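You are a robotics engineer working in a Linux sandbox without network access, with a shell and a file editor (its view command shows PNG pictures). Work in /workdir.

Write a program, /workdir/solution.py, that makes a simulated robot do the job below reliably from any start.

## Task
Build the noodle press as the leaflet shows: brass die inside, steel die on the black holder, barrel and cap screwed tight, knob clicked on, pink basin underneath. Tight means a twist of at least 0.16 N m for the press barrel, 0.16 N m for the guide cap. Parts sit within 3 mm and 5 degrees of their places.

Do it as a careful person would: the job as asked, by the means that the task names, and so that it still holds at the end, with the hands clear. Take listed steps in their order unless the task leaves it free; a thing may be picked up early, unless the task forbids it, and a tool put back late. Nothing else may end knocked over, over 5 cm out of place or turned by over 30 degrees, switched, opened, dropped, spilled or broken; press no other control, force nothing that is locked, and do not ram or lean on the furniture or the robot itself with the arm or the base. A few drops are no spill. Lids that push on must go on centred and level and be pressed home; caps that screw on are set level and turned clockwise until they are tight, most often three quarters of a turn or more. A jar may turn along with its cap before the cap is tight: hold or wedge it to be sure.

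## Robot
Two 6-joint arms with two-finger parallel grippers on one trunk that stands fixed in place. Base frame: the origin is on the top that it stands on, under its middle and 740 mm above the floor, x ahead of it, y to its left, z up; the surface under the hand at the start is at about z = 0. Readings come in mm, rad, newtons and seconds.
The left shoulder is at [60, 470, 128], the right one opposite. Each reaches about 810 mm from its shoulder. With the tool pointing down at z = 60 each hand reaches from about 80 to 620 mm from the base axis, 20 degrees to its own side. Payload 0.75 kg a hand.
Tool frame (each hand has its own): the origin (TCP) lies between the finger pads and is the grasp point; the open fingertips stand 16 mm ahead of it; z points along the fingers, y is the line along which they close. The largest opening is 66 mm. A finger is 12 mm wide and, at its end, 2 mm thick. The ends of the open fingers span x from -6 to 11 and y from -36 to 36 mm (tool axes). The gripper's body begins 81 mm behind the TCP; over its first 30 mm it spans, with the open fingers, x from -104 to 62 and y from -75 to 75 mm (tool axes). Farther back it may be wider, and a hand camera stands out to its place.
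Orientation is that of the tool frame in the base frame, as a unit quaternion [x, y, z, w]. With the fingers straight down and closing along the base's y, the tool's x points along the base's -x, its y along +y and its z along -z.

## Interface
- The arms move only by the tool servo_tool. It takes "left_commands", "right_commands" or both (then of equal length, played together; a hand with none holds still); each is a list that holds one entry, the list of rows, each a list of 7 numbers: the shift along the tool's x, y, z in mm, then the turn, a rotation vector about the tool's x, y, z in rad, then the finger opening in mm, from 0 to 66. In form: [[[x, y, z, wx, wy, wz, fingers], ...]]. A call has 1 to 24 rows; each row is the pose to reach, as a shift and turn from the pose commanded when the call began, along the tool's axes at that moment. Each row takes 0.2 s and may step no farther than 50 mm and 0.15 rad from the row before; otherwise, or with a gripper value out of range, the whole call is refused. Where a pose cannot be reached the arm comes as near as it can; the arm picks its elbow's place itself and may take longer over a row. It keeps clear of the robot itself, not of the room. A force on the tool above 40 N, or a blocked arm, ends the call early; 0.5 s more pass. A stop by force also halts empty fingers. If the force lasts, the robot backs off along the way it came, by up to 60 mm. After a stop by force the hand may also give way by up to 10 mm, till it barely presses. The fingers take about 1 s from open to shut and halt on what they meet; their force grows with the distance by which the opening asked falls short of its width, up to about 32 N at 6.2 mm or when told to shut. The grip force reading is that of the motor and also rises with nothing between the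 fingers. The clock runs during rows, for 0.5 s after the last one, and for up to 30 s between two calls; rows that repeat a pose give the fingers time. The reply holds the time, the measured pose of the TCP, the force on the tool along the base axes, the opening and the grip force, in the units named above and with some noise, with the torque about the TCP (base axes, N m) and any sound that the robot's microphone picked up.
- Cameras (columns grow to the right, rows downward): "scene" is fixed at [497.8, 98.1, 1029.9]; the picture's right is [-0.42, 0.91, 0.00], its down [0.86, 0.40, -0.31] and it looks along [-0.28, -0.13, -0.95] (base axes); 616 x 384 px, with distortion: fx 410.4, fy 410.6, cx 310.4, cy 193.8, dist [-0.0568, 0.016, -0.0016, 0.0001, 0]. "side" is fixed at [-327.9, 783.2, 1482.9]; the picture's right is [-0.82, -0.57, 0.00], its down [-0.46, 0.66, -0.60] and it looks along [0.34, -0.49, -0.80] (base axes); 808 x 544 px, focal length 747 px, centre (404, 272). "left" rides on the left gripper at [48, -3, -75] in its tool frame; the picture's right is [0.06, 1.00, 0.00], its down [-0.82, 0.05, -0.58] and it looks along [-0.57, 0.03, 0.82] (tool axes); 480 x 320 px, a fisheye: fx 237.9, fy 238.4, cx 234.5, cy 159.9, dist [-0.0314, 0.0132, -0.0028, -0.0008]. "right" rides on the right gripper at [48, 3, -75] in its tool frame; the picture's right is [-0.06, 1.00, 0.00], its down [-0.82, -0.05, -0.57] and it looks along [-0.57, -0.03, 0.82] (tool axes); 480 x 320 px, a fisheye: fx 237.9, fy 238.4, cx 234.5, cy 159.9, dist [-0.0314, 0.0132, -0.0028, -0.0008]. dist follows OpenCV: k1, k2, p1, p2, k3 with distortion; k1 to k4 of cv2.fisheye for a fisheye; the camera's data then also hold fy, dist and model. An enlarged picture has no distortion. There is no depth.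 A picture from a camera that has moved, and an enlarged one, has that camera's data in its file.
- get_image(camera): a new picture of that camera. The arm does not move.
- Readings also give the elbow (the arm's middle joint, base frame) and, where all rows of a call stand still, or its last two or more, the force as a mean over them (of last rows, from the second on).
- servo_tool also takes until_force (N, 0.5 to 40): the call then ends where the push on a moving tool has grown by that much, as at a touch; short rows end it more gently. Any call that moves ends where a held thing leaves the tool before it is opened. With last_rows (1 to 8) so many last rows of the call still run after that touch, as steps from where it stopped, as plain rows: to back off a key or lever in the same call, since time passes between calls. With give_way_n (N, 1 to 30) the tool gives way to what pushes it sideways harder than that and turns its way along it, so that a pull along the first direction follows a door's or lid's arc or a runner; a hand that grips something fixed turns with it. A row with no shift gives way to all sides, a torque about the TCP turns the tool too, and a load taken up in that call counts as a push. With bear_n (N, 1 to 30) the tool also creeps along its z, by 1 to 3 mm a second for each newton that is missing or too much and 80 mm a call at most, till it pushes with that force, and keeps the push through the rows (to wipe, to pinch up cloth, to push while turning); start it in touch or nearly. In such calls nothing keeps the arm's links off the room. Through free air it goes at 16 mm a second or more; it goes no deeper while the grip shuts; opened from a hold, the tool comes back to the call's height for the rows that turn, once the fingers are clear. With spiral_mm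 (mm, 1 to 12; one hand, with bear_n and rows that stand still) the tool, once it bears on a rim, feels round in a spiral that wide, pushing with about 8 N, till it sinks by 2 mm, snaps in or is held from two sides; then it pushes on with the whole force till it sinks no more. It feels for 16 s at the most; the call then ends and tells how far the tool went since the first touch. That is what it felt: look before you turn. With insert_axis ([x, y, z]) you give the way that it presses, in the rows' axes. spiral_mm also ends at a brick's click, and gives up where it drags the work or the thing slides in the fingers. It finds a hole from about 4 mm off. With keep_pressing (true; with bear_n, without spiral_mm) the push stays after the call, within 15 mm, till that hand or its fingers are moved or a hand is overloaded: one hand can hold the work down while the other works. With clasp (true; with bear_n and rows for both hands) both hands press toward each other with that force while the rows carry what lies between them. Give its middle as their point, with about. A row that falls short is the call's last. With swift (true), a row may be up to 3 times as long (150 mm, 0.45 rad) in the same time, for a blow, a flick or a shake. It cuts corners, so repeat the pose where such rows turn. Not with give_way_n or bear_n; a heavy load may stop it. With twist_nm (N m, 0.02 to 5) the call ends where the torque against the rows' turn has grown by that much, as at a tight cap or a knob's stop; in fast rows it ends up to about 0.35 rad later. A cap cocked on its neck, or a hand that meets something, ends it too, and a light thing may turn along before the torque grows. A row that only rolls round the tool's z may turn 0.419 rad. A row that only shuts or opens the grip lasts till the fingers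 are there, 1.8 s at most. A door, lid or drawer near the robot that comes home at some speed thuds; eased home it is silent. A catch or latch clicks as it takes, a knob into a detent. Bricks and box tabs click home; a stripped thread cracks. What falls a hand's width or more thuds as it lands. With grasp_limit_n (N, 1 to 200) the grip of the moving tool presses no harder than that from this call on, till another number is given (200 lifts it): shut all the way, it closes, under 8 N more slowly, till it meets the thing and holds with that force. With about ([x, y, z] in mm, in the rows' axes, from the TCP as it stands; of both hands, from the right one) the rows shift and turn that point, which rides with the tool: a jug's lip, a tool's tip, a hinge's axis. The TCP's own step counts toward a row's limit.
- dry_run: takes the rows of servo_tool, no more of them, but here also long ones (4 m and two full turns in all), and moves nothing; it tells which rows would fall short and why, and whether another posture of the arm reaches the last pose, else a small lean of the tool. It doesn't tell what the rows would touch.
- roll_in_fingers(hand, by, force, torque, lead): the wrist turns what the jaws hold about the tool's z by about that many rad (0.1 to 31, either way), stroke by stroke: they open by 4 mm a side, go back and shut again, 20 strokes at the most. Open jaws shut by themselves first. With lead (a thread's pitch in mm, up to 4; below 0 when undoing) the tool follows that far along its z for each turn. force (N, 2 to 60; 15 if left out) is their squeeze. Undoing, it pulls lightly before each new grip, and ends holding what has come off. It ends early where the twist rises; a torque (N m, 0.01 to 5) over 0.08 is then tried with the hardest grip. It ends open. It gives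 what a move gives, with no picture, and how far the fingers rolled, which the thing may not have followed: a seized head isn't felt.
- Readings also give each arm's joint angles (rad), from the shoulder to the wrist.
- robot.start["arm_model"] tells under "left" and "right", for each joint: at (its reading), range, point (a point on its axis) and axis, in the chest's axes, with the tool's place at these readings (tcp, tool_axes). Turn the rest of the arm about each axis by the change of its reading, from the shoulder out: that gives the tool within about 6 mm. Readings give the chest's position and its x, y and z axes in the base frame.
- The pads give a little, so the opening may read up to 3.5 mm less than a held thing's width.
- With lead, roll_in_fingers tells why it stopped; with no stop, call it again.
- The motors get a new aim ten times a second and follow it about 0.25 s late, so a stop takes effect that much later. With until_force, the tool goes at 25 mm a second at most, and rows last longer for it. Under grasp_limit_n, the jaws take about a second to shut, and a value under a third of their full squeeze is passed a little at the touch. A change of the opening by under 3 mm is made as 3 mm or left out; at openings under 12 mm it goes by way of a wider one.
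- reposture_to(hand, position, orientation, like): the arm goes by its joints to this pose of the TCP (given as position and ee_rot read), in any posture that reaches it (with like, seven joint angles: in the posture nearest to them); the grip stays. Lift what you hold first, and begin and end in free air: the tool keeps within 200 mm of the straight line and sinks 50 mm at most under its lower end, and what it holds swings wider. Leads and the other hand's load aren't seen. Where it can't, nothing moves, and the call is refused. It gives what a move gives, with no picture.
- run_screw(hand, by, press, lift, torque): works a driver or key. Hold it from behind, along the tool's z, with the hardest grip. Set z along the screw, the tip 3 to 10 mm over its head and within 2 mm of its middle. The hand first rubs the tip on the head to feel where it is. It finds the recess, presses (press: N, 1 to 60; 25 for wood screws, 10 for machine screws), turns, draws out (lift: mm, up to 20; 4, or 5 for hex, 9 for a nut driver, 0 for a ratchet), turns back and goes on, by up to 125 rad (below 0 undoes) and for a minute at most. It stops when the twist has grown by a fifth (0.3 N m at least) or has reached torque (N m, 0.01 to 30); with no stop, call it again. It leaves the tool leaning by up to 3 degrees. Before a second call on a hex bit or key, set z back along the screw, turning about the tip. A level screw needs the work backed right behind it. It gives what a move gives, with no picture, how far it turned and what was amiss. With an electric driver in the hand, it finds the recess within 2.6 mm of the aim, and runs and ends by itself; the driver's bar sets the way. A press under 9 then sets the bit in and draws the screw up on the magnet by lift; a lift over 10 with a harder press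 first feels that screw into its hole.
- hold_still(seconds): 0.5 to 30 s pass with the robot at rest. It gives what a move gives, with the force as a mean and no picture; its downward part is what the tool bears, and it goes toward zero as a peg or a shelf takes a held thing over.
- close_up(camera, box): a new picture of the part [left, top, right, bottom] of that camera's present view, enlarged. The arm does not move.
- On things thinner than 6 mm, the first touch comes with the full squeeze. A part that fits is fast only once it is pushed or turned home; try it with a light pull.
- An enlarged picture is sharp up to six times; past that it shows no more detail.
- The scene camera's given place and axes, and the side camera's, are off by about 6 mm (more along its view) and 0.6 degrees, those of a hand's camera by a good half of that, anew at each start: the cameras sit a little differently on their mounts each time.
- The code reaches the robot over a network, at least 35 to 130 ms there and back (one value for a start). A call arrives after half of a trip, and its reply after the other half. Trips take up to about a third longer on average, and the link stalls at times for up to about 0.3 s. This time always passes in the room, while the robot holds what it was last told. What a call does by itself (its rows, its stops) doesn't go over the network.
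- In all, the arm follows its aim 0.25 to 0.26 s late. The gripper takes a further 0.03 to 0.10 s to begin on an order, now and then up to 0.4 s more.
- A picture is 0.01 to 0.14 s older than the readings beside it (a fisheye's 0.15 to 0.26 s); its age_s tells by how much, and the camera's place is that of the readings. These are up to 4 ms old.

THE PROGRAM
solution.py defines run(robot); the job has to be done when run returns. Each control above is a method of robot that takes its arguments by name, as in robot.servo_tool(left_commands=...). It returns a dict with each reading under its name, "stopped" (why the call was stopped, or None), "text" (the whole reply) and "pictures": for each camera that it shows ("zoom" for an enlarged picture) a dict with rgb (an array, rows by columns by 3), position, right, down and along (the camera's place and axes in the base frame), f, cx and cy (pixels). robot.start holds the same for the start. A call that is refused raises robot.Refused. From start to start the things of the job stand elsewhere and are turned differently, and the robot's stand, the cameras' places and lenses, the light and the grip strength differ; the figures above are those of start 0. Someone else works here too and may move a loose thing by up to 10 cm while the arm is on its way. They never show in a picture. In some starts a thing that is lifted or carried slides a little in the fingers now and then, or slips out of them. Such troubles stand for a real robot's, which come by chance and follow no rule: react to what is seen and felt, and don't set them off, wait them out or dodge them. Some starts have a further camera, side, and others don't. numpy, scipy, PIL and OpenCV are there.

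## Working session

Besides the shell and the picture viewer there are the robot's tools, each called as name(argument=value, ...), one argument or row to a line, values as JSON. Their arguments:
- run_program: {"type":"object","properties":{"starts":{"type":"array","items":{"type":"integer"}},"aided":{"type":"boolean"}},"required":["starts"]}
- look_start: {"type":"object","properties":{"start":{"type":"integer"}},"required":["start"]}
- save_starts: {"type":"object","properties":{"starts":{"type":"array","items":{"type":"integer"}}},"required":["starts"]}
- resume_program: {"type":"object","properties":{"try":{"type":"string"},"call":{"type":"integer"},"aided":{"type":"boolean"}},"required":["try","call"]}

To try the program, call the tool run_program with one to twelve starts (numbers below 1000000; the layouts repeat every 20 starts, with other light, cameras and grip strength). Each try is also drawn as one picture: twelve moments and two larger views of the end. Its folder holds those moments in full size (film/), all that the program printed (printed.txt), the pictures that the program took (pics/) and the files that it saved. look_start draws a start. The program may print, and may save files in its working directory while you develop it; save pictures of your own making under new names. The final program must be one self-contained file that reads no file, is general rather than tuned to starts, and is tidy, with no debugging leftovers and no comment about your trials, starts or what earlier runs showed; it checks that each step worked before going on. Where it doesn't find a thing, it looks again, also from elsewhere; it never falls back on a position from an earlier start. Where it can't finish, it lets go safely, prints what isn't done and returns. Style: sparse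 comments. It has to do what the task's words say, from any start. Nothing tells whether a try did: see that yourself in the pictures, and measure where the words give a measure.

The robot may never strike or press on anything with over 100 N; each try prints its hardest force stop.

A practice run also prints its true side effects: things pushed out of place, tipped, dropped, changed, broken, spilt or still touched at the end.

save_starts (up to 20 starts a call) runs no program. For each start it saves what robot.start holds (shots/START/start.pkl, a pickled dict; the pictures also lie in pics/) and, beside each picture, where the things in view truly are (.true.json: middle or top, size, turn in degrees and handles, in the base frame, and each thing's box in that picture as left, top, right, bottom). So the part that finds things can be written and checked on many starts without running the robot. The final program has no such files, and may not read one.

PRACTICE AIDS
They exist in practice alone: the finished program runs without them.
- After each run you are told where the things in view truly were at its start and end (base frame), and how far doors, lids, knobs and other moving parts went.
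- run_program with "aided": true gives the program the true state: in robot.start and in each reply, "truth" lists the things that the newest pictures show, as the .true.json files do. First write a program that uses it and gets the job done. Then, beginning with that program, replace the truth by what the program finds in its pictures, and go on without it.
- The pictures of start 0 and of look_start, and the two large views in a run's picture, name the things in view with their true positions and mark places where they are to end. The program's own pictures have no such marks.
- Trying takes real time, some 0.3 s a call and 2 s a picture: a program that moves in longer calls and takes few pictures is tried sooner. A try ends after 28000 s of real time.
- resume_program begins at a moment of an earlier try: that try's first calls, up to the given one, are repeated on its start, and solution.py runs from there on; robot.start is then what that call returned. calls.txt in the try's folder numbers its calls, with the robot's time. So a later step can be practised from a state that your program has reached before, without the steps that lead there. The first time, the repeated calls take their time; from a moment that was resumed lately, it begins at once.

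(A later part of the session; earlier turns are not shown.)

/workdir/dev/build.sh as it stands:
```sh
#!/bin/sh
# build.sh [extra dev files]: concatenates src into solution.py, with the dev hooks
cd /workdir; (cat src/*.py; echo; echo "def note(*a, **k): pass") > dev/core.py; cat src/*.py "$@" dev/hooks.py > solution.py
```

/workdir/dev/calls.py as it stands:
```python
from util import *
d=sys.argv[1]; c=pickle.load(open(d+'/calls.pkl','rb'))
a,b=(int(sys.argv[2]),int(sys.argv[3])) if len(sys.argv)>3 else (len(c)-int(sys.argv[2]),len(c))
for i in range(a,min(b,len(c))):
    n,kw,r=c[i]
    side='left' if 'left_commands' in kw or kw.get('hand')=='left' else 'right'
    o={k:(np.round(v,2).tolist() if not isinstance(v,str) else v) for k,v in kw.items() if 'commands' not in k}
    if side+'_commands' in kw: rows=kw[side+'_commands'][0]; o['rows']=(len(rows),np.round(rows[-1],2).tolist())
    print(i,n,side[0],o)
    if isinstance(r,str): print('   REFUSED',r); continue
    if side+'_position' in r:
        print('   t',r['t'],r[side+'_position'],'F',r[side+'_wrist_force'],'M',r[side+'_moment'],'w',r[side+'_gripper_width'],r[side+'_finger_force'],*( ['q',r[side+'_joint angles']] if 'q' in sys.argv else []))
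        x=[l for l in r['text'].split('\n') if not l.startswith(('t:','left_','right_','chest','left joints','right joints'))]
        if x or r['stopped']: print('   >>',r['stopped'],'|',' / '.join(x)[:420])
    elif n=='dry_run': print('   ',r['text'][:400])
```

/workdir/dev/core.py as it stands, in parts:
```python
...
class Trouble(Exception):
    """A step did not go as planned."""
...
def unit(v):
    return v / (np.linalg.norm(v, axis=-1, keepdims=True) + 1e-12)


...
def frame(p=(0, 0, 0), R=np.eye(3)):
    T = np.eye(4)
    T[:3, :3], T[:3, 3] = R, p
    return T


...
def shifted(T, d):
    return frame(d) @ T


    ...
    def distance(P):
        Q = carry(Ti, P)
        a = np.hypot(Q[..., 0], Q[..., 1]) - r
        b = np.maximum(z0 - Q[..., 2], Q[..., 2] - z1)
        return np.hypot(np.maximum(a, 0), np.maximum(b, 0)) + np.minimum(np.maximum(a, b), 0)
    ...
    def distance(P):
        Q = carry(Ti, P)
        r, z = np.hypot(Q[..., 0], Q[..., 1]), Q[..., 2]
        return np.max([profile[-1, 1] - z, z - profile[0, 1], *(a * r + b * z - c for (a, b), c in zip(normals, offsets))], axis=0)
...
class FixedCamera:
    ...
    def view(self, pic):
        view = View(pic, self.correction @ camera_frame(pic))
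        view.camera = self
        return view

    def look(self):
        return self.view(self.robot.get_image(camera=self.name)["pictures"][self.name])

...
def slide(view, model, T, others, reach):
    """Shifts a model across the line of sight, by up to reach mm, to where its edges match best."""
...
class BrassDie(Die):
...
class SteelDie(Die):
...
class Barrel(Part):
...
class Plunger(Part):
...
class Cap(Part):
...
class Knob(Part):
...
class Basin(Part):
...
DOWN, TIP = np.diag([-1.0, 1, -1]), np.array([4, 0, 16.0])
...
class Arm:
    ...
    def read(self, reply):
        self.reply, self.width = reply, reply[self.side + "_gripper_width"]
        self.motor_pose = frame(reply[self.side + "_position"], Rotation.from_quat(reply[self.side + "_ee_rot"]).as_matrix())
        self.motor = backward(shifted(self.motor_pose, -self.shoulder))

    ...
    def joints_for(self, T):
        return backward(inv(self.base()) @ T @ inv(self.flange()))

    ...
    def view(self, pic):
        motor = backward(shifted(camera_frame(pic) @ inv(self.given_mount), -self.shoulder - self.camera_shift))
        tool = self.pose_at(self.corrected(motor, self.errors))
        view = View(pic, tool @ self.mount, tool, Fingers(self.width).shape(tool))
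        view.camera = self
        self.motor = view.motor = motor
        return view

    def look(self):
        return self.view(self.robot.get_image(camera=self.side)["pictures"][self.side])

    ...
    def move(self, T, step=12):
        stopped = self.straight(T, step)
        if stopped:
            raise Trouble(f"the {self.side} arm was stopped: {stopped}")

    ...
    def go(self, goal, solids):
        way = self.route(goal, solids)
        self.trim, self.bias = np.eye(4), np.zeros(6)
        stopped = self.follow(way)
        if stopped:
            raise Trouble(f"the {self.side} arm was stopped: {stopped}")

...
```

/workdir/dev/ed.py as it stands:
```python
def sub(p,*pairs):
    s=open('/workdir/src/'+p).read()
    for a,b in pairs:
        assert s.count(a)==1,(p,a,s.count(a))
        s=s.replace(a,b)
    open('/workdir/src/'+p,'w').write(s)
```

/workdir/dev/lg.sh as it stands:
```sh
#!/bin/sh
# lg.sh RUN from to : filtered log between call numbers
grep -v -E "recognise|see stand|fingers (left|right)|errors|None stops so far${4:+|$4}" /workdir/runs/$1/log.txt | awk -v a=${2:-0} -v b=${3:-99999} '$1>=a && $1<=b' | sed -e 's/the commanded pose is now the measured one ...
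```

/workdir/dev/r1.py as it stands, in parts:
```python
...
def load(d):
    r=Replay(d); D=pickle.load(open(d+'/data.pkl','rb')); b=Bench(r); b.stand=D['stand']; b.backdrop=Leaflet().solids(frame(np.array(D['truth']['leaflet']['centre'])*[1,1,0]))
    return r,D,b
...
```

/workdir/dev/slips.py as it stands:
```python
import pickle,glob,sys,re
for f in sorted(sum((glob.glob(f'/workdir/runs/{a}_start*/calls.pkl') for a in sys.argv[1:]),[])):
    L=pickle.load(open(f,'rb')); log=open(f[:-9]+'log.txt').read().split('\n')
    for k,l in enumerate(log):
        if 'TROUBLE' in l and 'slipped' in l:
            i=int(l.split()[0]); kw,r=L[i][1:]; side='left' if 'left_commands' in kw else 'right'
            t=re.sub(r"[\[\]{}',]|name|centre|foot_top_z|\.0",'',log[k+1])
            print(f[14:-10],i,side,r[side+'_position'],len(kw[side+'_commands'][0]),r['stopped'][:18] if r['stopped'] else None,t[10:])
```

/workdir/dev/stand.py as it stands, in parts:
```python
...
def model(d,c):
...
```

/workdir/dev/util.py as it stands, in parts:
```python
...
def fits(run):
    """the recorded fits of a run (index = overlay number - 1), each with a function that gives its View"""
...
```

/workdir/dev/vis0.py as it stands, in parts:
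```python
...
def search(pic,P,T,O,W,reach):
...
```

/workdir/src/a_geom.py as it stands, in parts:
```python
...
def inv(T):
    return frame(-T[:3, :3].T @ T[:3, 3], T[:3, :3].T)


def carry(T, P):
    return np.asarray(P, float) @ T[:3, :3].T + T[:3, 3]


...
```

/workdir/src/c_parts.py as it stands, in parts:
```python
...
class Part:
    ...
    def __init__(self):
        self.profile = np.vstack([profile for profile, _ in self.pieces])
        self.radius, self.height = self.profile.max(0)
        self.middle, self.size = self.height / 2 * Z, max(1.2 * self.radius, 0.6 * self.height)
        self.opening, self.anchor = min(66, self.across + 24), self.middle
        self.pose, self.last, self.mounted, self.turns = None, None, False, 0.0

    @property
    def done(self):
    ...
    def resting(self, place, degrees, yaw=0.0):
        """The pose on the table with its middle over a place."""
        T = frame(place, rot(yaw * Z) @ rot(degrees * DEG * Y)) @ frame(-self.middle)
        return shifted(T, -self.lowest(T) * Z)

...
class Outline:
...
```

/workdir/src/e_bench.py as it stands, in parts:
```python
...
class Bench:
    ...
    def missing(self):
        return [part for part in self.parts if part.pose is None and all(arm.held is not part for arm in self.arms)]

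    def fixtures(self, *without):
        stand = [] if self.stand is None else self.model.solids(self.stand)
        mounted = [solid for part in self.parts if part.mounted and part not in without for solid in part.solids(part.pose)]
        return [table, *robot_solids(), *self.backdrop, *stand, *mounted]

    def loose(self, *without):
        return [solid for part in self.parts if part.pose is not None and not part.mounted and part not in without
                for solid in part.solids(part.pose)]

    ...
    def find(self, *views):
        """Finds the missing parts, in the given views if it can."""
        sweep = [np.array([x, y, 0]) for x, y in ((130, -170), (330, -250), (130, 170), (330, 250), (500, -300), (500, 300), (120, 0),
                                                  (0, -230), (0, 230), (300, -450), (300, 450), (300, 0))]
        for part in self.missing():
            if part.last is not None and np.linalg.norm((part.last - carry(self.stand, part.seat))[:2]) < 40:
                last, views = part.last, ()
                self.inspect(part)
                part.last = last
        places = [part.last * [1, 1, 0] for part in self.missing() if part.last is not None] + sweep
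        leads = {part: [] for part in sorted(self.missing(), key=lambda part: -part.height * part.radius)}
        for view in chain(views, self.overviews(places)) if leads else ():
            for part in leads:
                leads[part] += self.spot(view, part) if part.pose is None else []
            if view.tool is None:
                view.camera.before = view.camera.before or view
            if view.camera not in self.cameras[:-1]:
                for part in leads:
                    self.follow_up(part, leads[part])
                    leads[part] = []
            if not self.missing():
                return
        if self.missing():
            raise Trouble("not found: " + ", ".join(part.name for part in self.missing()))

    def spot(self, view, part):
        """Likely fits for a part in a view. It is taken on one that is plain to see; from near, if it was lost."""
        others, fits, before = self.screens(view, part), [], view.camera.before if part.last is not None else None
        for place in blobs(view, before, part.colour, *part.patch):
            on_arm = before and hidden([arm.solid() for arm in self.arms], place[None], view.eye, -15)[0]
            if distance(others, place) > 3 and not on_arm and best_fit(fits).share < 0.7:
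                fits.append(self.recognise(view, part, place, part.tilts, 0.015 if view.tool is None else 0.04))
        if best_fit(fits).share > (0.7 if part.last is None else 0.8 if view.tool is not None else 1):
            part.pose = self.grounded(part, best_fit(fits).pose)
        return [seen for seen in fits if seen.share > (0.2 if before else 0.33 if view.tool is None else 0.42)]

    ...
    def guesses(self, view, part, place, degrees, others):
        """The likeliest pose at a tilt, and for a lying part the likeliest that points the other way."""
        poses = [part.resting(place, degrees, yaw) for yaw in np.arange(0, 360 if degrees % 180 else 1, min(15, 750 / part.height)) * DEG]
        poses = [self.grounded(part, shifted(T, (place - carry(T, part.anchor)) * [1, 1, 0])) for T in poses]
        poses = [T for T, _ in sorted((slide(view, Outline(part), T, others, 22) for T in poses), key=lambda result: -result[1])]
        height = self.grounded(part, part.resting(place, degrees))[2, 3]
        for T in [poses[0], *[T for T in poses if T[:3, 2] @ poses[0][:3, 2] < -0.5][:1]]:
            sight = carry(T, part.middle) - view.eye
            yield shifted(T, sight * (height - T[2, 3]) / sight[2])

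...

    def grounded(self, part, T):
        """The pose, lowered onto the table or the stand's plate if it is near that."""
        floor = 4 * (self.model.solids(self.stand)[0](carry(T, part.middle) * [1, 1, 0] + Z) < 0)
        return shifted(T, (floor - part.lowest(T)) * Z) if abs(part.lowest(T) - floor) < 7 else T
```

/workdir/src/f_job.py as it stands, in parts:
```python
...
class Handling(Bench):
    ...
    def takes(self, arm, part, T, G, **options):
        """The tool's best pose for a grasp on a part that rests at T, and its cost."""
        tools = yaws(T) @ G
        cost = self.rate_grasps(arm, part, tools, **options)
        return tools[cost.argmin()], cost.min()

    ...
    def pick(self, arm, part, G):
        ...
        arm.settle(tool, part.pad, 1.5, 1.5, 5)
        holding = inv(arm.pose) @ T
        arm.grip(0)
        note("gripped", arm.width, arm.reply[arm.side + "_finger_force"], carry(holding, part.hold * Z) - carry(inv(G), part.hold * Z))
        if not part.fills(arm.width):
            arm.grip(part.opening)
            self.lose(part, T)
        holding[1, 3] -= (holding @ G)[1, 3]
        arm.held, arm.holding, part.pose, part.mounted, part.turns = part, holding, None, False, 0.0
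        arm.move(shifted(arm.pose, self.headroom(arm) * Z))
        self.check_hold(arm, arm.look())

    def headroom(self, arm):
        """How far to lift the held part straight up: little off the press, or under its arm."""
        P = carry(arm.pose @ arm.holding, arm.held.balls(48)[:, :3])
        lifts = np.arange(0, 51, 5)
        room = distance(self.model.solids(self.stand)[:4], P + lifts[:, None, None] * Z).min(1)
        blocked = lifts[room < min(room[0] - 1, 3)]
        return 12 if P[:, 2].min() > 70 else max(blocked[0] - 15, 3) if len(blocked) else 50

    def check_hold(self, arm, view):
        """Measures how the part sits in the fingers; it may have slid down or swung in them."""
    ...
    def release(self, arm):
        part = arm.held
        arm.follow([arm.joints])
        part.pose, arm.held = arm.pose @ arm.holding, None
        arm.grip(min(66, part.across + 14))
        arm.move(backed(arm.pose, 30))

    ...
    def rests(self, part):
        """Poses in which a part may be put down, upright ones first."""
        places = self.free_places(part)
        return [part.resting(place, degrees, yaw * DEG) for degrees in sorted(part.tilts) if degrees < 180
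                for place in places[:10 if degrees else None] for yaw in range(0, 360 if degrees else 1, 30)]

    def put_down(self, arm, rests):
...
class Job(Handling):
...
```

run_program(
  starts=[303,304,305,306,307,308,309,310,311,312,313,314],
)

```text
start 303: the program ran to its end; ended at 770 s after 597 calls; force stops 0; side effects: none; picture: runs/047_start303/film.png
truly, at the start (base frame, mm): noodle basin middle [257.0, 274.0, 24.0], turned -112.0 degrees; fine die middle [447.0, -363.0, 8.0], turned -8.0 degrees; coarse die middle [202.0, -220.0, 8.0], turned 125.0 degrees; press plunger middle [529.0, -301.0, 63.0], turned -102.0 degrees; press barrel middle [532.0, 310.0, 27.0], turned 44.0 degrees; guide cap middle [451.0, -181.0, 11.0], turned -101.0 degrees; wooden knob middle [286.0, -318.0, 18.0], turned -149.0 degrees; leaflet middle [613.0, 20.0, 133.0], turned -89.0 degrees
truly, at the end (base frame, mm): noodle basin middle [368.0, 10.0, 28.0], turned -109.0 degrees; fine die middle [368.0, 9.0, 96.0], turned 50.0 degrees; coarse die middle [402.0, -98.0, 21.0], turned 111.0 degrees; press plunger middle [367.0, 9.0, 166.0], turned -63.0 degrees; press barrel middle [367.0, 10.0, 128.0], turned 53.0 degrees; guide cap middle [367.0, 10.0, 168.0], turned -102.0 degrees; wooden knob middle [367.0, 9.0, 230.0], turned -173.0 degrees
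80 the basin is not where it should be
The press is built.

start 304: the program ran to its end; ended at 816 s after 640 calls; force stops 0; side effects: none; picture: runs/047_start304/film.png
truly, at the start (base frame, mm): noodle basin middle [314.0, 367.0, 24.0], turned 6.0 degrees; fine die middle [516.0, -264.0, 8.0], turned 95.0 degrees; coarse die middle [365.0, -159.0, 8.0], turned -118.0 degrees; press plunger middle [212.0, -371.0, 63.0], turned 83.0 degrees; press barrel middle [205.0, 166.0, 27.0], turned -1.0 degrees; guide cap middle [368.0, -259.0, 11.0], turned -41.0 degrees; wooden knob middle [146.0, -261.0, 18.0], turned -63.0 degrees; leaflet middle [573.0, -4.0, 133.0], turned -93.0 degrees
truly, at the end (base frame, mm): noodle basin middle [318.0, 10.0, 28.0], turned -24.0 degrees; fine die middle [318.0, 11.0, 96.0], turned -160.0 degrees; coarse die middle [353.0, -97.0, 21.0], turned -80.0 degrees; press plunger middle [317.0, 11.0, 166.0], turned 10.0 degrees; press barrel middle [317.0, 10.0, 128.0], turned 39.0 degrees; guide cap middle [317.0, 10.0, 168.0], turned 170.0 degrees; wooden knob middle [317.0, 11.0, 230.0], turned -133.0 degrees
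169 the brass die is not where it should be
The press is built.

start 305: the program ran to its end; ended at 682 s after 510 calls; force stops 0; side effects: none; picture: runs/047_start305/film.png
truly, at the start (base frame, mm): noodle basin middle [1.0, 266.0, 24.0], turned -147.0 degrees; fine die middle [173.0, -392.0, 8.0], turned -178.0 degrees; coarse die middle [107.0, -188.0, 8.0], turned 178.0 degrees; press plunger middle [350.0, -274.0, 63.0], turned -6.0 degrees; press barrel middle [300.0, 342.0, 27.0], turned 145.0 degrees; guide cap middle [217.0, -282.0, 11.0], turned 105.0 degrees; wooden knob middle [126.0, -314.0, 18.0], turned -72.0 degrees; leaflet middle [479.0, 91.0, 133.0], turned -90.0 degrees
truly, at the end (base frame, mm): noodle basin middle [216.0, 11.0, 28.0], turned -78.0 degrees; fine die middle [217.0, 9.0, 96.0], turned -60.0 degrees; coarse die middle [252.0, -97.0, 21.0], turned 120.0 degrees; press plunger middle [217.0, 11.0, 166.0], turned 92.0 degrees; press barrel middle [217.0, 10.0, 128.0], turned 49.0 degrees; guide cap middle [217.0, 10.0, 168.0], turned 79.0 degrees; wooden knob middle [217.0, 11.0, 230.0], turned -122.0 degrees
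165 the brass die is not where it should be
The press is built.

start 306: the program ran to its end; ended at 795 s after 583 calls; force stops 0; side effects: none; picture: runs/047_start306/film.png
truly, at the start (base frame, mm): noodle basin middle [226.0, 213.0, 24.0], turned 59.0 degrees; fine die middle [570.0, -356.0, 8.0], turned -123.0 degrees; coarse die middle [419.0, -193.0, 8.0], turned 26.0 degrees; press plunger middle [105.0, -122.0, 63.0], turned 72.0 degrees; press barrel middle [424.0, 185.0, 27.0], turned 96.0 degrees; guide cap middle [370.0, -308.0, 11.0], turned 167.0 degrees; wooden knob middle [379.0, -432.0, 18.0], turned -27.0 degrees; leaflet middle [610.0, -42.0, 133.0], turned -87.0 degrees
truly, at the end (base frame, mm): noodle basin middle [368.0, 10.0, 28.0], turned 67.0 degrees; fine die middle [366.0, 9.0, 96.0], turned -100.0 degrees; coarse die middle [403.0, -98.0, 21.0], turned 80.0 degrees; press plunger middle [367.0, 10.0, 166.0], turned -17.0 degrees; press barrel middle [367.0, 10.0, 128.0], turned 26.0 degrees; guide cap middle [367.0, 10.0, 168.0], turned 163.0 degrees; wooden knob middle [367.0, 10.0, 230.0], turned 63.0 degrees
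The press is built.

start 307: the program ran to its end; ended at 703 s after 529 calls; force stops 0; side effects: none; picture: runs/047_start307/film.png
truly, at the start (base frame, mm): noodle basin middle [124.0, 254.0, 24.0], turned -155.0 degrees; fine die middle [266.0, -282.0, 8.0], turned -153.0 degrees; coarse die middle [281.0, -207.0, 8.0], turned -124.0 degrees; press plunger middle [244.0, -424.0, 63.0], turned 75.0 degrees; press barrel middle [297.0, 237.0, 27.0], turned 83.0 degrees; guide cap middle [-27.0, -192.0, 11.0], turned -117.0 degrees; wooden knob middle [458.0, -292.0, 18.0], turned 67.0 degrees; leaflet middle [483.0, 33.0, 133.0], turned -91.0 degrees
truly, at the end (base frame, mm): noodle basin middle [216.0, 9.0, 28.0], turned -139.0 degrees; fine die middle [218.0, 10.0, 96.0], turned -50.0 degrees; coarse die middle [253.0, -98.0, 21.0], turned -60.0 degrees; press plunger middle [218.0, 11.0, 166.0], turned 135.0 degrees; press barrel middle [217.0, 10.0, 128.0], turned 9.0 degrees; guide cap middle [217.0, 10.0, 168.0], turned -167.0 degrees; wooden knob middle [218.0, 11.0, 230.0], turned 176.0 degrees
158 the brass die is not where it should be
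The press is built.

start 308: the program ran to its end; ended at 691 s after 521 calls; force stops 0; side effects: none; picture: runs/047_start308/film.png
truly, at the start (base frame, mm): noodle basin middle [174.0, 69.0, 24.0], turned 169.0 degrees; fine die middle [236.0, -198.0, 8.0], turned 80.0 degrees; coarse die middle [402.0, -275.0, 8.0], turned -23.0 degrees; press plunger middle [511.0, -259.0, 63.0], turned -11.0 degrees; press barrel middle [387.0, 205.0, 27.0], turned 139.0 degrees; guide cap middle [389.0, -184.0, 11.0], turned 20.0 degrees; wooden knob middle [620.0, -215.0, 18.0], turned 138.0 degrees; leaflet middle [625.0, 109.0, 133.0], turned -88.0 degrees
truly, at the end (base frame, mm): noodle basin middle [367.0, 10.0, 28.0], turned -163.0 degrees; fine die middle [367.0, 10.0, 96.0], turned 80.0 degrees; coarse die middle [403.0, -98.0, 21.0], turned 40.0 degrees; press plunger middle [368.0, 10.0, 166.0], turned 18.0 degrees; press barrel middle [367.0, 10.0, 128.0], turned 50.0 degrees; guide cap middle [367.0, 10.0, 168.0], turned -99.0 degrees; wooden knob middle [368.0, 10.0, 230.0], turned 180.0 degrees
113 the steel die is not where it should be
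The press is built.

start 309: the program ran to its end; ended at 649 s after 482 calls; force stops 0; side effects: none; picture: runs/047_start309/film.png
truly, at the start (base frame, mm): noodle basin middle [205.0, 264.0, 24.0], turned -132.0 degrees; fine die middle [314.0, -407.0, 8.0], turned 92.0 degrees; coarse die middle [290.0, -319.0, 8.0], turned 160.0 degrees; press plunger middle [356.0, -263.0, 63.0], turned 83.0 degrees; press barrel middle [390.0, 123.0, 27.0], turned -86.0 degrees; guide cap middle [406.0, -388.0, 11.0], turned -45.0 degrees; wooden knob middle [14.0, -226.0, 18.0], turned -167.0 degrees; leaflet middle [584.0, 1.0, 133.0], turned -90.0 degrees
truly, at the end (base frame, mm): noodle basin middle [318.0, -40.0, 28.0], turned -138.0 degrees; fine die middle [317.0, -39.0, 96.0], turned 150.0 degrees; coarse die middle [353.0, -147.0, 21.0], turned -100.0 degrees; press plunger middle [316.0, -41.0, 166.0], turned 113.0 degrees; press barrel middle [317.0, -40.0, 128.0], turned 50.0 degrees; guide cap middle [317.0, -40.0, 168.0], turned -52.0 degrees; wooden knob middle [316.0, -41.0, 230.0], turned 93.0 degrees
The press is built.

start 310: the program ran to its end; ended at 1348 s after 791 calls; force stops 0; side effects: none; picture: runs/047_start310/film.png
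truly, at the start (base frame, mm): noodle basin middle [103.0, 213.0, 24.0], turned -13.0 degrees; fine die middle [254.0, -162.0, 8.0], turned -7.0 degrees; coarse die middle [362.0, -215.0, 8.0], turned -155.0 degrees; press plunger middle [329.0, -297.0, 63.0], turned 49.0 degrees; press barrel middle [302.0, 331.0, 27.0], turned -160.0 degrees; guide cap middle [173.0, -222.0, 11.0], turned 142.0 degrees; wooden knob middle [227.0, -350.0, 18.0], turned 125.0 degrees; leaflet middle [481.0, 60.0, 133.0], turned -90.0 degrees
truly, at the end (base frame, mm): noodle basin middle [218.0, 60.0, 28.0], turned 6.0 degrees; fine die middle [265.0, -40.0, 36.0], turned 27.0 degrees; coarse die middle [253.0, -48.0, 21.0], turned -149.0 degrees; press plunger middle [329.0, -297.0, 63.0], turned 49.0 degrees; press barrel middle [302.0, 331.0, 27.0], turned -160.0 degrees; guide cap middle [173.0, -222.0, 11.0], turned 142.0 degrees; wooden knob middle [227.0, -350.0, 18.0], turned 125.0 degrees
161 the brass die slipped out of the fingers
249 not found: brass die
340 not found: brass die
423 not found: brass die
505 not found: brass die
595 not found: brass die
689 not found: brass die
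791 not found: brass die
Stopped: not found: brass die
Not done: brass die, barrel, plunger, cap, knob

start 311: the program ran to its end; ended at 708 s after 516 calls; force stops 0; side effects: none; picture: runs/047_start311/film.png
truly, at the start (base frame, mm): noodle basin middle [125.0, 164.0, 24.0], turned -48.0 degrees; fine die middle [251.0, -144.0, 8.0], turned -72.0 degrees; coarse die middle [77.0, -129.0, 8.0], turned 152.0 degrees; press plunger middle [199.0, -238.0, 63.0], turned 178.0 degrees; press barrel middle [396.0, 190.0, 27.0], turned -49.0 degrees; guide cap middle [492.0, -213.0, 11.0], turned 20.0 degrees; wooden knob middle [287.0, -279.0, 18.0], turned 0.0 degrees; leaflet middle [578.0, 59.0, 133.0], turned -91.0 degrees
truly, at the end (base frame, mm): noodle basin middle [317.0, 59.0, 28.0], turned -13.0 degrees; fine die middle [316.0, 60.0, 96.0], turned -60.0 degrees; coarse die middle [352.0, -47.0, 21.0], turned 59.0 degrees; press plunger middle [318.0, 60.0, 166.0], turned -179.0 degrees; press barrel middle [317.0, 60.0, 128.0], turned 70.0 degrees; guide cap middle [317.0, 60.0, 168.0], turned -7.0 degrees; wooden knob middle [318.0, 60.0, 230.0], turned -80.0 degrees
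The press is built.

start 312: the program ran to its end; ended at 729 s after 522 calls; force stops 0; side effects: none; picture: runs/047_start312/film.png
truly, at the start (base frame, mm): noodle basin middle [153.0, 157.0, 24.0], turned -6.0 degrees; fine die middle [236.0, -210.0, 8.0], turned -85.0 degrees; coarse die middle [229.0, -345.0, 8.0], turned 179.0 degrees; press plunger middle [383.0, -193.0, 63.0], turned -115.0 degrees; press barrel middle [378.0, 204.0, 27.0], turned 43.0 degrees; guide cap middle [402.0, -370.0, 11.0], turned 2.0 degrees; wooden knob middle [166.0, -208.0, 18.0], turned -165.0 degrees; leaflet middle [565.0, 8.0, 133.0], turned -91.0 degrees
truly, at the end (base frame, mm): noodle basin middle [318.0, 10.0, 28.0], turned 6.0 degrees; fine die middle [317.0, 10.0, 96.0], turned -9.0 degrees; coarse die middle [352.0, -98.0, 21.0], turned -118.0 degrees; press plunger middle [318.0, 11.0, 166.0], turned -76.0 degrees; press barrel middle [317.0, 10.0, 128.0], turned 40.0 degrees; guide cap middle [317.0, 10.0, 168.0], turned -73.0 degrees; wooden knob middle [318.0, 11.0, 230.0], turned 156.0 degrees
63 the basin is not where it should be
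The press is built.

start 313: the program ran to its end; ended at 700 s after 503 calls; force stops 0; side effects: none; picture: runs/047_start313/film.png
truly, at the start (base frame, mm): noodle basin middle [207.0, 296.0, 24.0], turned 96.0 degrees; fine die middle [206.0, -297.0, 8.0], turned -12.0 degrees; coarse die middle [255.0, -146.0, 8.0], turned -9.0 degrees; press plunger middle [336.0, -145.0, 63.0], turned -116.0 degrees; press barrel middle [377.0, 286.0, 27.0], turned -173.0 degrees; guide cap middle [485.0, -289.0, 11.0], turned 138.0 degrees; wooden knob middle [310.0, -262.0, 18.0], turned 44.0 degrees; leaflet middle [568.0, 41.0, 133.0], turned -94.0 degrees
truly, at the end (base frame, mm): noodle basin middle [316.0, 60.0, 28.0], turned 95.0 degrees; fine die middle [318.0, 61.0, 96.0], turned 10.0 degrees; coarse die middle [353.0, -47.0, 21.0], turned 49.0 degrees; press plunger middle [318.0, 60.0, 166.0], turned -117.0 degrees; press barrel middle [317.0, 60.0, 128.0], turned 42.0 degrees; guide cap middle [317.0, 60.0, 168.0], turned 109.0 degrees; wooden knob middle [318.0, 60.0, 230.0], turned -158.0 degrees
The press is built.

start 314: the program ran to its end; ended at 734 s after 527 calls; force stops 0; side effects: none; picture: runs/047_start314/film.png
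truly, at the start (base frame, mm): noodle basin middle [227.0, 203.0, 24.0], turned 167.0 degrees; fine die middle [169.0, -135.0, 8.0], turned -157.0 degrees; coarse die middle [242.0, -331.0, 8.0], turned -80.0 degrees; press plunger middle [73.0, -218.0, 63.0], turned -85.0 degrees; press barrel middle [350.0, 347.0, 27.0], turned -22.0 degrees; guide cap middle [327.0, -220.0, 11.0], turned 21.0 degrees; wooden knob middle [355.0, -352.0, 18.0], turned 176.0 degrees; leaflet middle [561.0, 1.0, 133.0], turned -87.0 degrees
truly, at the end (base frame, mm): noodle basin middle [318.0, 59.0, 28.0], turned 170.0 degrees; fine die middle [317.0, 61.0, 96.0], turned -150.0 degrees; coarse die middle [352.0, -48.0, 21.0], turned -30.0 degrees; press plunger middle [318.0, 60.0, 166.0], turned -136.0 degrees; press barrel middle [317.0, 60.0, 128.0], turned 38.0 degrees; guide cap middle [317.0, 60.0, 168.0], turned -124.0 degrees; wooden knob middle [318.0, 60.0, 230.0], turned 15.0 degrees
160 the brass die is not where it should be
The press is built.
```

```bash
cd /workdir; W=140 sh dev/lg.sh 047_start310 140 180 sight | head -30; python dev/calls.py runs/047_start310 154 162 | cut -c1-200; python dev/slips.py 2>&1 | tail -30 | cut -c1-150
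```

```text
143 measure steel die 0.94 [ 0.14  0.17 -0.25] [0.5  0.06 0.  ] #92
143 inspect steel die [ 0.82  0.67 -0.02] 0.14
143 DONE steel die
144 PLAN brass die right 10.00 50
147 measure brass die 0.99 [-0.11  0.91 -0.6 ] [-0.22 -0.27  0.  ] #93
150 measure brass die 1.00 [0.36 0.02 0.37] [-0.14 -0.06  0.  ] #94
153 measure brass die 1.00 [-0.09 -0.79  0.28] [-0.24 -0.   -0.  ] #95
155 gripped 40.30 32.80 [-1.36 -0.21 -0.65]
158 measure brass die 0.99 [-0.2   0.2  -5.49] [-0.09  0.6  -0.  ] #96
159   >> stopped in row 9 (right hand): the held thing left the tool;  stopped in row 9 (right hand): the held thing left the tool; 
159 TROUBLE the brass die slipped out of the fingers
154 servo_tool r {'rows': (4, [0.68, -0.6, 0.2, -0.01, 0.0, 0.01, 66.0])}
   t 192.2 [253.9, -160.8, 22.3] F [-1.3, -3.4, -1.4] M [0.08, 0.01, 0.0] w 66.0 0.1
155 servo_tool r {'rows': (2, [0.0, 0.0, 0.0, 0.0, 0.0, 0.0, 0.0])}
   t 194.1 [254.4, -160.0, 22.6] F [-0.8, -0.7, -0.4] M [-0.04, 0.06, 0.01] w 40.3 32.8
156 servo_tool r {'rows': (8, [-11.13, 1.33, -50.24, 0.0, -0.01, -0.0, 0.0])}
   t 196.4 [254.9, -158.8, 72.3] F [1.3, 0.8, -3.7] M [-0.01, -0.11, 0.01] w 40.3 32.6
157 get_image r {'camera': 'right'}
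158 close_up r {'camera': 'right', 'box': [169.45, 56.32, 306.12, 192.99]}
159 servo_tool r {'rows': (20, [-173.79, 154.64, -33.93, -0.23, -0.0, -1.29, 0.0])}
   t 199.7 [255.9, -11.7, 143.8] F [3.2, 5.1, 0.8] M [-0.01, 0.08, 0.0] w 0.0 22.7
   >> stopped in row 9 (right hand): the held thing left the tool; the commanded pose is now the measured one | stopped in row 9 (right hand): the held thing left the tool; the commanded pose is now t
160 get_image r {'camera': 'scene'}
161 get_image r {'camera': 'right'}
```

View /workdir/runs/047_start310/film.png

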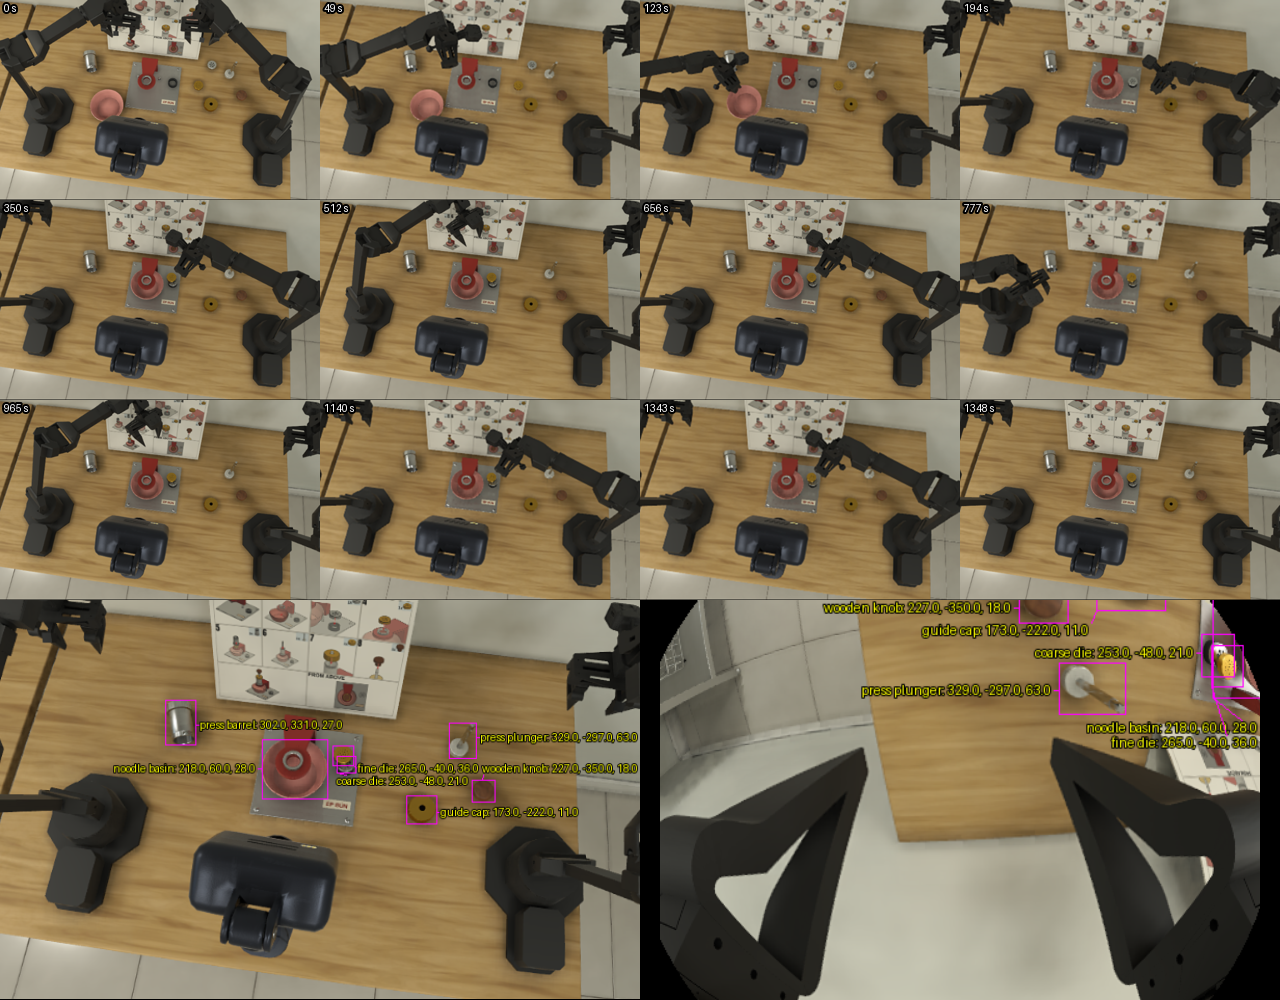

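```bash
cd /workdir && cat > dev/slips.py <<'E'
import glob,pickle,numpy as np,re
np.set_printoptions(suppress=True,linewidth=200,precision=1)
for d in sorted(glob.glob('/workdir/runs/04[3-9]_*')+glob.glob('/workdir/runs/03[678]_*')+glob.glob('/workdir/runs/05*')):
    try: L=open(d+'/log.txt').read().split('\n')
    except Exception: continue
    last=None; out=[]
    for l in L:
        w=l.split()
        if len(w)<2: continue
        if w[1]=='gripped': last=int(w[0]); 
        if w[1] in('DONE','inspect'): last=None
        if last and w[1]=='measure':
            m=re.search(r'measure (.*?) (\d\.\d\d) \[(.*?)\] \[(.*?)\]',l); v=np.array(m[3].split(),float); a=np.array(m[4].split(),float)
            if float(m[2])>.7 and (np.linalg.norm(v)>3.5 or np.linalg.norm(a)>5): out.append(f"{m[1]}@+{int(w[0])-last} {np.linalg.norm(v):.0f}mm {np.linalg.norm(a):.0f}d")
        if 'TROUBLE' in l and 'slipped' in l: out.append(f"OUT {w[3]}@+{int(w[0])-(last or 0)}"); last=None
    if out: print(d[14:].replace('start',''),'; '.join(out))
E
python dev/slips.py
```

```text
036_55 basin@+3 7mm 1d; brass die@+21 4mm 0d
036_56 basin@+5 11mm 3d
037_47 basin@+5 9mm 5d; brass die@+8 5mm 1d
037_50 basin@+5 9mm 3d; brass die@+31 4mm 0d; plunger@+4 25mm 0d
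037_52 basin@+5 12mm 3d; OUT barrel@+1
037_54 basin@+3 7mm 0d
037_57 basin@+3 8mm 2d; plunger@+87 5mm 0d
037_78 cap@+14 6mm 3d; OUT cap@+1
038_100 basin@+3 5mm 1d; brass die@+22 4mm 0d
038_101 basin@+5 10mm 5d
038_102 basin@+5 11mm 4d; brass die@+22 5mm 0d; OUT cap@+1
038_103 basin@+5 12mm 2d
038_104 barrel@+9 6mm 2d; plunger@+4 25mm 2d; plunger@+23 4mm 0d; cap@+16 8mm 1d
038_108 basin@+3 5mm 1d
038_109 basin@+3 6mm 1d; basin@+12 4mm 2d; steel die@+8 6mm 0d
038_111 basin@+5 13mm 4d
038_113 basin@+5 12mm 5d; brass die@+30 5mm 0d; plunger@+32 4mm 0d; knob@+8 4mm 0d
038_119 basin@+3 5mm 2d; barrel@+22 4mm 0d
043_200 basin@+3 5mm 0d
043_201 basin@+4 10mm 2d; plunger@+7 4mm 0d; cap@+32 1mm 5d
043_202 basin@+3 7mm 1d; basin@+7 4mm 0d; brass die@+30 6mm 1d; OUT barrel@+4; barrel@+11 3mm 7d
043_203 basin@+4 7mm 3d; cap@+31 0mm 7d; cap@+37 4mm 6d
043_205 basin@+7 7mm 6d; OUT plunger@+1; OUT plunger@+1
043_206 cap@+36 0mm 5d
043_207 basin@+3 6mm 3d; basin@+12 4mm 1d; brass die@+8 4mm 1d; plunger@+4 21mm 1d
043_208 basin@+5 11mm 4d
043_209 basin@+3 7mm 1d; steel die@+8 4mm 0d; OUT cap@+1
043_210 basin@+3 4mm 3d
043_211 basin@+5 12mm 4d
044_205 basin@+40 4mm 2d; basin@+3 5mm 4d; OUT cap@+4
044_212 basin@+3 5mm 1d
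044_214 basin@+3 6mm 1d
044_215 basin@+3 5mm 2d
044_216 basin@+4 5mm 4d
044_217 basin@+3 5mm 3d; steel die@+7 5mm 0d
044_219 basin@+4 10mm 3d; basin@+8 4mm 0d
044_223 basin@+3 6mm 3d; barrel@+28 4mm 3d
044_227 basin@+5 9mm 2d; OUT brass@+1
045_217 basin@+3 7mm 2d
045_225 basin@+5 10mm 5d
045_227 basin@+3 4mm 2d; brass die@+26 4mm 1d
045_300 basin@+3 8mm 2d
045_301 basin@+4 6mm 2d; basin@+8 4mm 1d; knob@+7 4mm 1d; knob@+33 4mm 1d
045_302 basin@+3 4mm 2d; brass die@+26 4mm 0d
046_225 brass die@+8 4mm 0d; brass die@+6 2mm 20d; OUT barrel@+1
046_300 basin@+3 5mm 1d; cap@+59 5mm 3d; knob@+41 4mm 6d
046_302 basin@+3 6mm 1d; basin@+7 4mm 0d; barrel@+10 4mm 3d; cap@+15 1mm 8d; knob@+28 10mm 4d
047_303 basin@+3 5mm 1d; barrel@+5 2mm 5d
047_306 basin@+3 5mm 3d; barrel@+26 4mm 0d
047_307 basin@+4 7mm 3d
047_308 basin@+3 4mm 3d
047_309 basin@+3 7mm 2d
047_310 basin@+4 6mm 4d; brass die@+3 5mm 1d; OUT brass@+4
047_311 basin@+7 12mm 3d
047_312 basin@+7 10mm 4d
047_313 basin@+3 4mm 3d; barrel@+3 1mm 8d; plunger@+7 4mm 2d; plunger@+15 4mm 2d
047_314 basin@+3 6mm 0d
```

```bash
cd /workdir && cat src/a_geom.py | sed -n 1,135p; cat > dev/w6.py <<'E'
from util import *
P={p.name:p for p in (Basin(),SteelDie(),BrassDie(),Barrel(),Plunger(),Cap(),Knob())}
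out={k:[] for k in P}
for d in sorted(glob.glob('/workdir/runs/04[3-9]_*')):
    F=pickle.load(open(d+'/fits.pkl','rb'))
    for k,f in enumerate(F[1:],1):
        if f['kind']=='measure' and f.get('held')==f['name'] and F[k-1]['name']==f['name'] and F[k-1].get('held') is None and F[k-1]['kind']=='measure':
            g=[f]
            while F[k+len(g)]['kind']=='measure' and F[k+len(g)]['n']==g[-1]['n']+1: g.append(F[k+len(g)])
            f=max(g,key=lambda x:x['args'][1]); p=P[f['name']]
            out[p.name].append(carry(inv(f['pose'])@f['tool'],p.pad)[2]-p.hold)
for k,v in out.items(): print(k,(P[k].height-P[k].hold)/2,np.sort(v).round(1)[[0,len(v)//4,len(v)//2,-6,-5,-4,-3,-2,-1]])
E
python dev/w6.py
```

```text
"""Builds the rice noodle press: basin, two dies, barrel, plunger, cap and knob. Units: mm, rad, N."""
from contextlib import suppress
from itertools import chain
from typing import NamedTuple

import cv2
import numpy as np
from scipy.ndimage import gaussian_filter1d
from scipy.spatial.distance import cdist
from scipy.spatial.transform import Rotation

X, Y, Z = np.eye(3)
DEG = np.pi / 180


class Trouble(Exception):
    """A step did not go as planned."""


# ---------------------------------------------------------------- geometry

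def unit(v):
    return v / (np.linalg.norm(v, axis=-1, keepdims=True) + 1e-12)


def rot(v):
    return cv2.Rodrigues(np.asarray(v, float))[0]


def rotvec(R):
    return Rotation.from_matrix(R[:3, :3]).as_rotvec()


def frame(p=(0, 0, 0), R=np.eye(3)):
    T = np.eye(4)
    T[:3, :3], T[:3, 3] = R, p
    return T


def inv(T):
    return frame(-T[:3, :3].T @ T[:3, 3], T[:3, :3].T)


def carry(T, P):
    return np.asarray(P, float) @ T[:3, :3].T + T[:3, 3]


def shifted(T, d):
    return frame(d) @ T


def turned(T, w, about):
    R = rot(w)
    return frame(about - R @ about, R) @ T


def swing(a, b):
    """The shortest rotation vector from direction a to direction b."""
    n = np.cross(a, b)
    return unit(n) * np.arctan2(np.linalg.norm(n), np.dot(a, b))


def tilt(T):
    return np.arccos(np.clip(T[2, 2], -1, 1))


def wrap(a):
    return (a + np.pi) % (2 * np.pi) - np.pi


def heading(a):
    return np.array([np.cos(a), np.sin(a), 0])


# Solids are functions that give the signed distance of points.

def cylinder(T, r, z0, z1):
    Ti = inv(T)

    def distance(P):
        Q = carry(Ti, P)
        a = np.hypot(Q[..., 0], Q[..., 1]) - r
        b = np.maximum(z0 - Q[..., 2], Q[..., 2] - z1)
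        return np.hypot(np.maximum(a, 0), np.maximum(b, 0)) + np.minimum(np.maximum(a, b), 0)
    return distance


def turned_solid(T, profile):
    """A convex profile, (r, z) from top to bottom, turned about z."""
    Ti, profile = inv(T), np.array(profile, float)
    normals = unit(np.diff(profile, axis=0)[:, ::-1] * [-1, 1])
    offsets = (normals * profile[:-1]).sum(1)

    def distance(P):
        Q = carry(Ti, P)
        r, z = np.hypot(Q[..., 0], Q[..., 1]), Q[..., 2]
        return np.max([profile[-1, 1] - z, z - profile[0, 1], *(a * r + b * z - c for (a, b), c in zip(normals, offsets))], axis=0)
    return distance


def box(T, low, high):
    Ti, low, high = inv(T), np.array(low), np.array(high)

    def distance(P):
        Q = carry(Ti, P)
        d = np.moveaxis(np.maximum(low - Q, Q - high), -1, 0).copy()
        return np.sqrt((np.maximum(d, 0) ** 2).sum(0)) + np.minimum(d.max(0), 0)
    return distance


def convex(T, faces):
    """Faces are pairs of a point and an outward normal."""
    Ti = inv(T)
    N = unit(np.array([n for _, n in faces], float))
    D = (N * np.array([p for p, _ in faces])).sum(1)
    N, D = N @ Ti[:3, :3], D - N @ Ti[:3, 3]
    return lambda P: np.max([P @ n - d for n, d in zip(N, D)], axis=0)


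def distance(solids, P):
    d = np.full(np.shape(P)[:-1], 1e3)
    for solid in solids:
        d = np.minimum(d, solid(P))
    return d


def hidden(solids, P, eye, margin):
    if not len(P):
        return np.zeros(0, bool)
    middle, width = P.mean(0), np.linalg.norm(P - P.mean(0), axis=1).max() + 12
    ray = np.linspace(middle, eye, int(np.linalg.norm(eye - middle) / 20) + 2)
    solids = [solid for solid in solids if solid(ray).min() < width]
    way = eye - P
    steps = np.minimum(1.5 + 400 * np.linspace(0, 1, 56) ** 1.8, np.linalg.norm(way, axis=1, keepdims=True) - 15)
    return distance(solids, P[:, None] + unit(way)[:, None] * steps[..., None]).min(1) < margin
basin 5.75 [-1.4  0.1  0.7  2.5  3.2  3.5  3.7  4.9  7.6]
steel die 3.0 [-1.1 -0.1  0.5  1.6  1.7  1.7  1.9  2.   2.3]
brass die 3.0 [-0.7  0.   0.4  1.9  1.9  1.9  2.1  3.1  5.1]
barrel 17.5 [1.4 2.6 3.1 3.8 4.  4.2 4.5 4.6 5. ]
plunger 17.5 [-1.4  0.2  0.8  2.2  2.4  2.6  3.2  3.3 20.7]
cap 5.5 [-1.3  0.8  1.3  2.7  2.8  3.   3.1  3.4  4.3]
knob 5.0 [-0.1  0.6  1.2  2.4  2.4  2.4  2.5  2.6  2.9]
```

```bash
cd /workdir && python - <<'E'
import sys; sys.path.insert(0,'dev')
from ed import sub
sub('f_job.py',('''        arm.held, arm.holding, part.pose, part.mounted, part.turns = part, holding, None, False, 0.0
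        arm.move(shifted(arm.pose, self.headroom(arm) * Z))
        self.check_hold(arm, arm.look())
''','''        rest = part.pose
        arm.held, arm.holding, part.pose, part.mounted, part.turns = part, holding, None, False, 0.0
        arm.move(shifted(arm.pose, self.headroom(arm) * Z))
        self.check_hold(arm, arm.look())
        if carry(arm.holding @ G, part.pad)[2] - part.pad[2] > 0.4 * part.purchase and rest[2, 3] < 70:
            self.put_down(arm, [rest, *self.rests(part)])
            raise Trouble(f"the {part.name} slid in the fingers")
'''))
sub('c_parts.py',('''        self.opening, self.anchor = min(66, self.across + 24), self.middle
        self.pose, self.last, self.mounted, self.turns = None, None, False, 0.0
''','''        self.opening, self.anchor = min(66, self.across + 24), self.middle
        self.purchase = self.height - self.hold + TIP[2] - self.pad[2]
        self.pose, self.last, self.mounted, self.elusive, self.turns = None, None, False, False, 0.0
'''))
sub('e_bench.py',('''        if self.missing():
            raise Trouble("not found: "''','''        for part in self.missing():
            part.elusive = True
        if self.missing():
            raise Trouble("not found: "'''),
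('''            on_arm = before and''','''            if part.elusive:
                ray = np.linspace(place + 120 * unit(view.eye - place), place, 60)
                place = next((P for P in ray if distance(others, P - part.patch[0] * Z) < 0), place)
            on_arm = before and'''),
('''        poses = [self.grounded(part, shifted(T, (place - carry(T, part.anchor)) * [1, 1, 0])) for T in poses]
        poses = [T for T, _ in sorted((slide(view, Outline(part), T, others, 22) for T in poses), key=lambda result: -result[1])]
        height = self.grounded(part, part.resting(place, degrees))[2, 3]
''','''        poses = [shifted(T, (place - carry(T, part.anchor)) * [1, 1, 0] + self.floor(part, place) * Z) for T in poses]
        height = poses[0][2, 3]
        poses = [T for T, _ in sorted((slide(view, Outline(part), T, others, 22) for T in poses), key=lambda result: -result[1])]
'''),
('''    def grounded(self, part, T):
        """The pose, lowered onto the table or the stand's plate if it is near that."""
        floor = 4 * (self.model.solids(self.stand)[0](carry(T, part.middle) * [1, 1, 0] + Z) < 0)
''','''    def floor(self, part, place):
        """The height of what lies under a place: the table or the plate; anything, for a part not found there."""
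        solids = [*self.fixtures(part), *self.loose(part)] if part.elusive else [table, self.model.solids(self.stand)[0]]
        heights = np.arange(0, max(place[2], 5))
        return heights[distance(solids, place * [1, 1, 0] + heights[:, None] * Z) < 0.1].max()

    def grounded(self, part, T):
        """The pose, lowered onto what is under it if it is near that."""
        floor = self.floor(part, carry(T, part.middle))
'''))
E
cat > dev/x12.py <<'E'

_mount = Job.mount
def _perch(self, arm, part):
    if part.name in PERCH and not getattr(part, "spoilt", False):
        part.spoilt = True
        T = self.stand @ frame(PERCH[part.name])
        tool, cost = self.takes(arm, part, T, inv(arm.holding), spare=0)
        if np.isfinite(cost):
            arm.go(arm.joints_for(shifted(tool, 50 * Z)), self.solids(arm))
            arm.move(shifted(tool, 8 * Z))
            self.release(arm); arm.move(shifted(arm.pose, 50 * Z))
            part.last, part.pose = carry(T, part.middle) + [0, 30, 100], None
            raise Trouble(f"perched {part.name}")
    _mount(self, arm, part)
Job.mount = _perch
PERCH = {"brass die": (44, -102, 29), "cap": (35, -110, 24), "knob": (88, 0, 85)}
E
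sh dev/build.sh dev/x12.py
```

```text
(no output)
```

run_program(
  starts=[310,302],
  aided=true,
)

```text
start 310: the program ran to its end; ended at 1215 s after 825 calls; force stops 0; side effects: none; picture: runs/048_start310/film.png
truly, at the start (base frame, mm): noodle basin middle [103.0, 213.0, 24.0], turned -13.0 degrees; fine die middle [254.0, -162.0, 8.0], turned -7.0 degrees; coarse die middle [362.0, -215.0, 8.0], turned -155.0 degrees; press plunger middle [329.0, -297.0, 63.0], turned 49.0 degrees; press barrel middle [302.0, 331.0, 27.0], turned -160.0 degrees; guide cap middle [173.0, -222.0, 11.0], turned 142.0 degrees; wooden knob middle [227.0, -350.0, 18.0], turned 125.0 degrees; leaflet middle [481.0, 60.0, 133.0], turned -90.0 degrees
truly, at the end (base frame, mm): noodle basin middle [217.0, 59.0, 28.0], turned 7.0 degrees; coarse die middle [252.0, -48.0, 21.0], turned -149.0 degrees; press plunger middle [217.0, 59.0, 166.0], turned 119.0 degrees; press barrel middle [217.0, 60.0, 128.0], turned -8.0 degrees; guide cap middle [217.0, 60.0, 168.0], turned 75.0 degrees; wooden knob middle [217.0, 59.0, 230.0], turned 124.0 degrees
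177 perched brass die
280 not found: brass die
497 perched cap
538 the cap slipped out of the fingers
610 not found: cap
629 the cap slipped out of the fingers
776 the right arm can't reach that far
The press is built.

start 302: the program ran to its end; ended at 1178 s after 832 calls; force stops 0; side effects: none; picture: runs/048_start302/film.png
truly, at the start (base frame, mm): noodle basin middle [166.0, 277.0, 24.0], turned 54.0 degrees; fine die middle [237.0, -256.0, 8.0], turned -46.0 degrees; coarse die middle [195.0, -329.0, 8.0], turned 96.0 degrees; press plunger middle [395.0, -408.0, 63.0], turned -138.0 degrees; press barrel middle [355.0, 160.0, 27.0], turned -172.0 degrees; guide cap middle [361.0, -208.0, 11.0], turned -104.0 degrees; wooden knob middle [186.0, -160.0, 18.0], turned 131.0 degrees; leaflet middle [531.0, 10.0, 133.0], turned -90.0 degrees
truly, at the end (base frame, mm): noodle basin middle [267.0, 9.0, 28.0], turned 68.0 degrees; coarse die middle [302.0, -98.0, 21.0], turned 29.0 degrees; press plunger middle [268.0, 10.0, 166.0], turned -38.0 degrees; press barrel middle [267.0, 10.0, 128.0], turned -8.0 degrees; guide cap middle [267.0, 10.0, 168.0], turned 134.0 degrees; wooden knob middle [268.0, 10.0, 230.0], turned 171.0 degrees
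121 the steel die is not where it should be
182 perched brass die
256 not found: brass die
460 perched cap
531 not found: cap
680 perched knob
783 not found: knob
The press is built.
```

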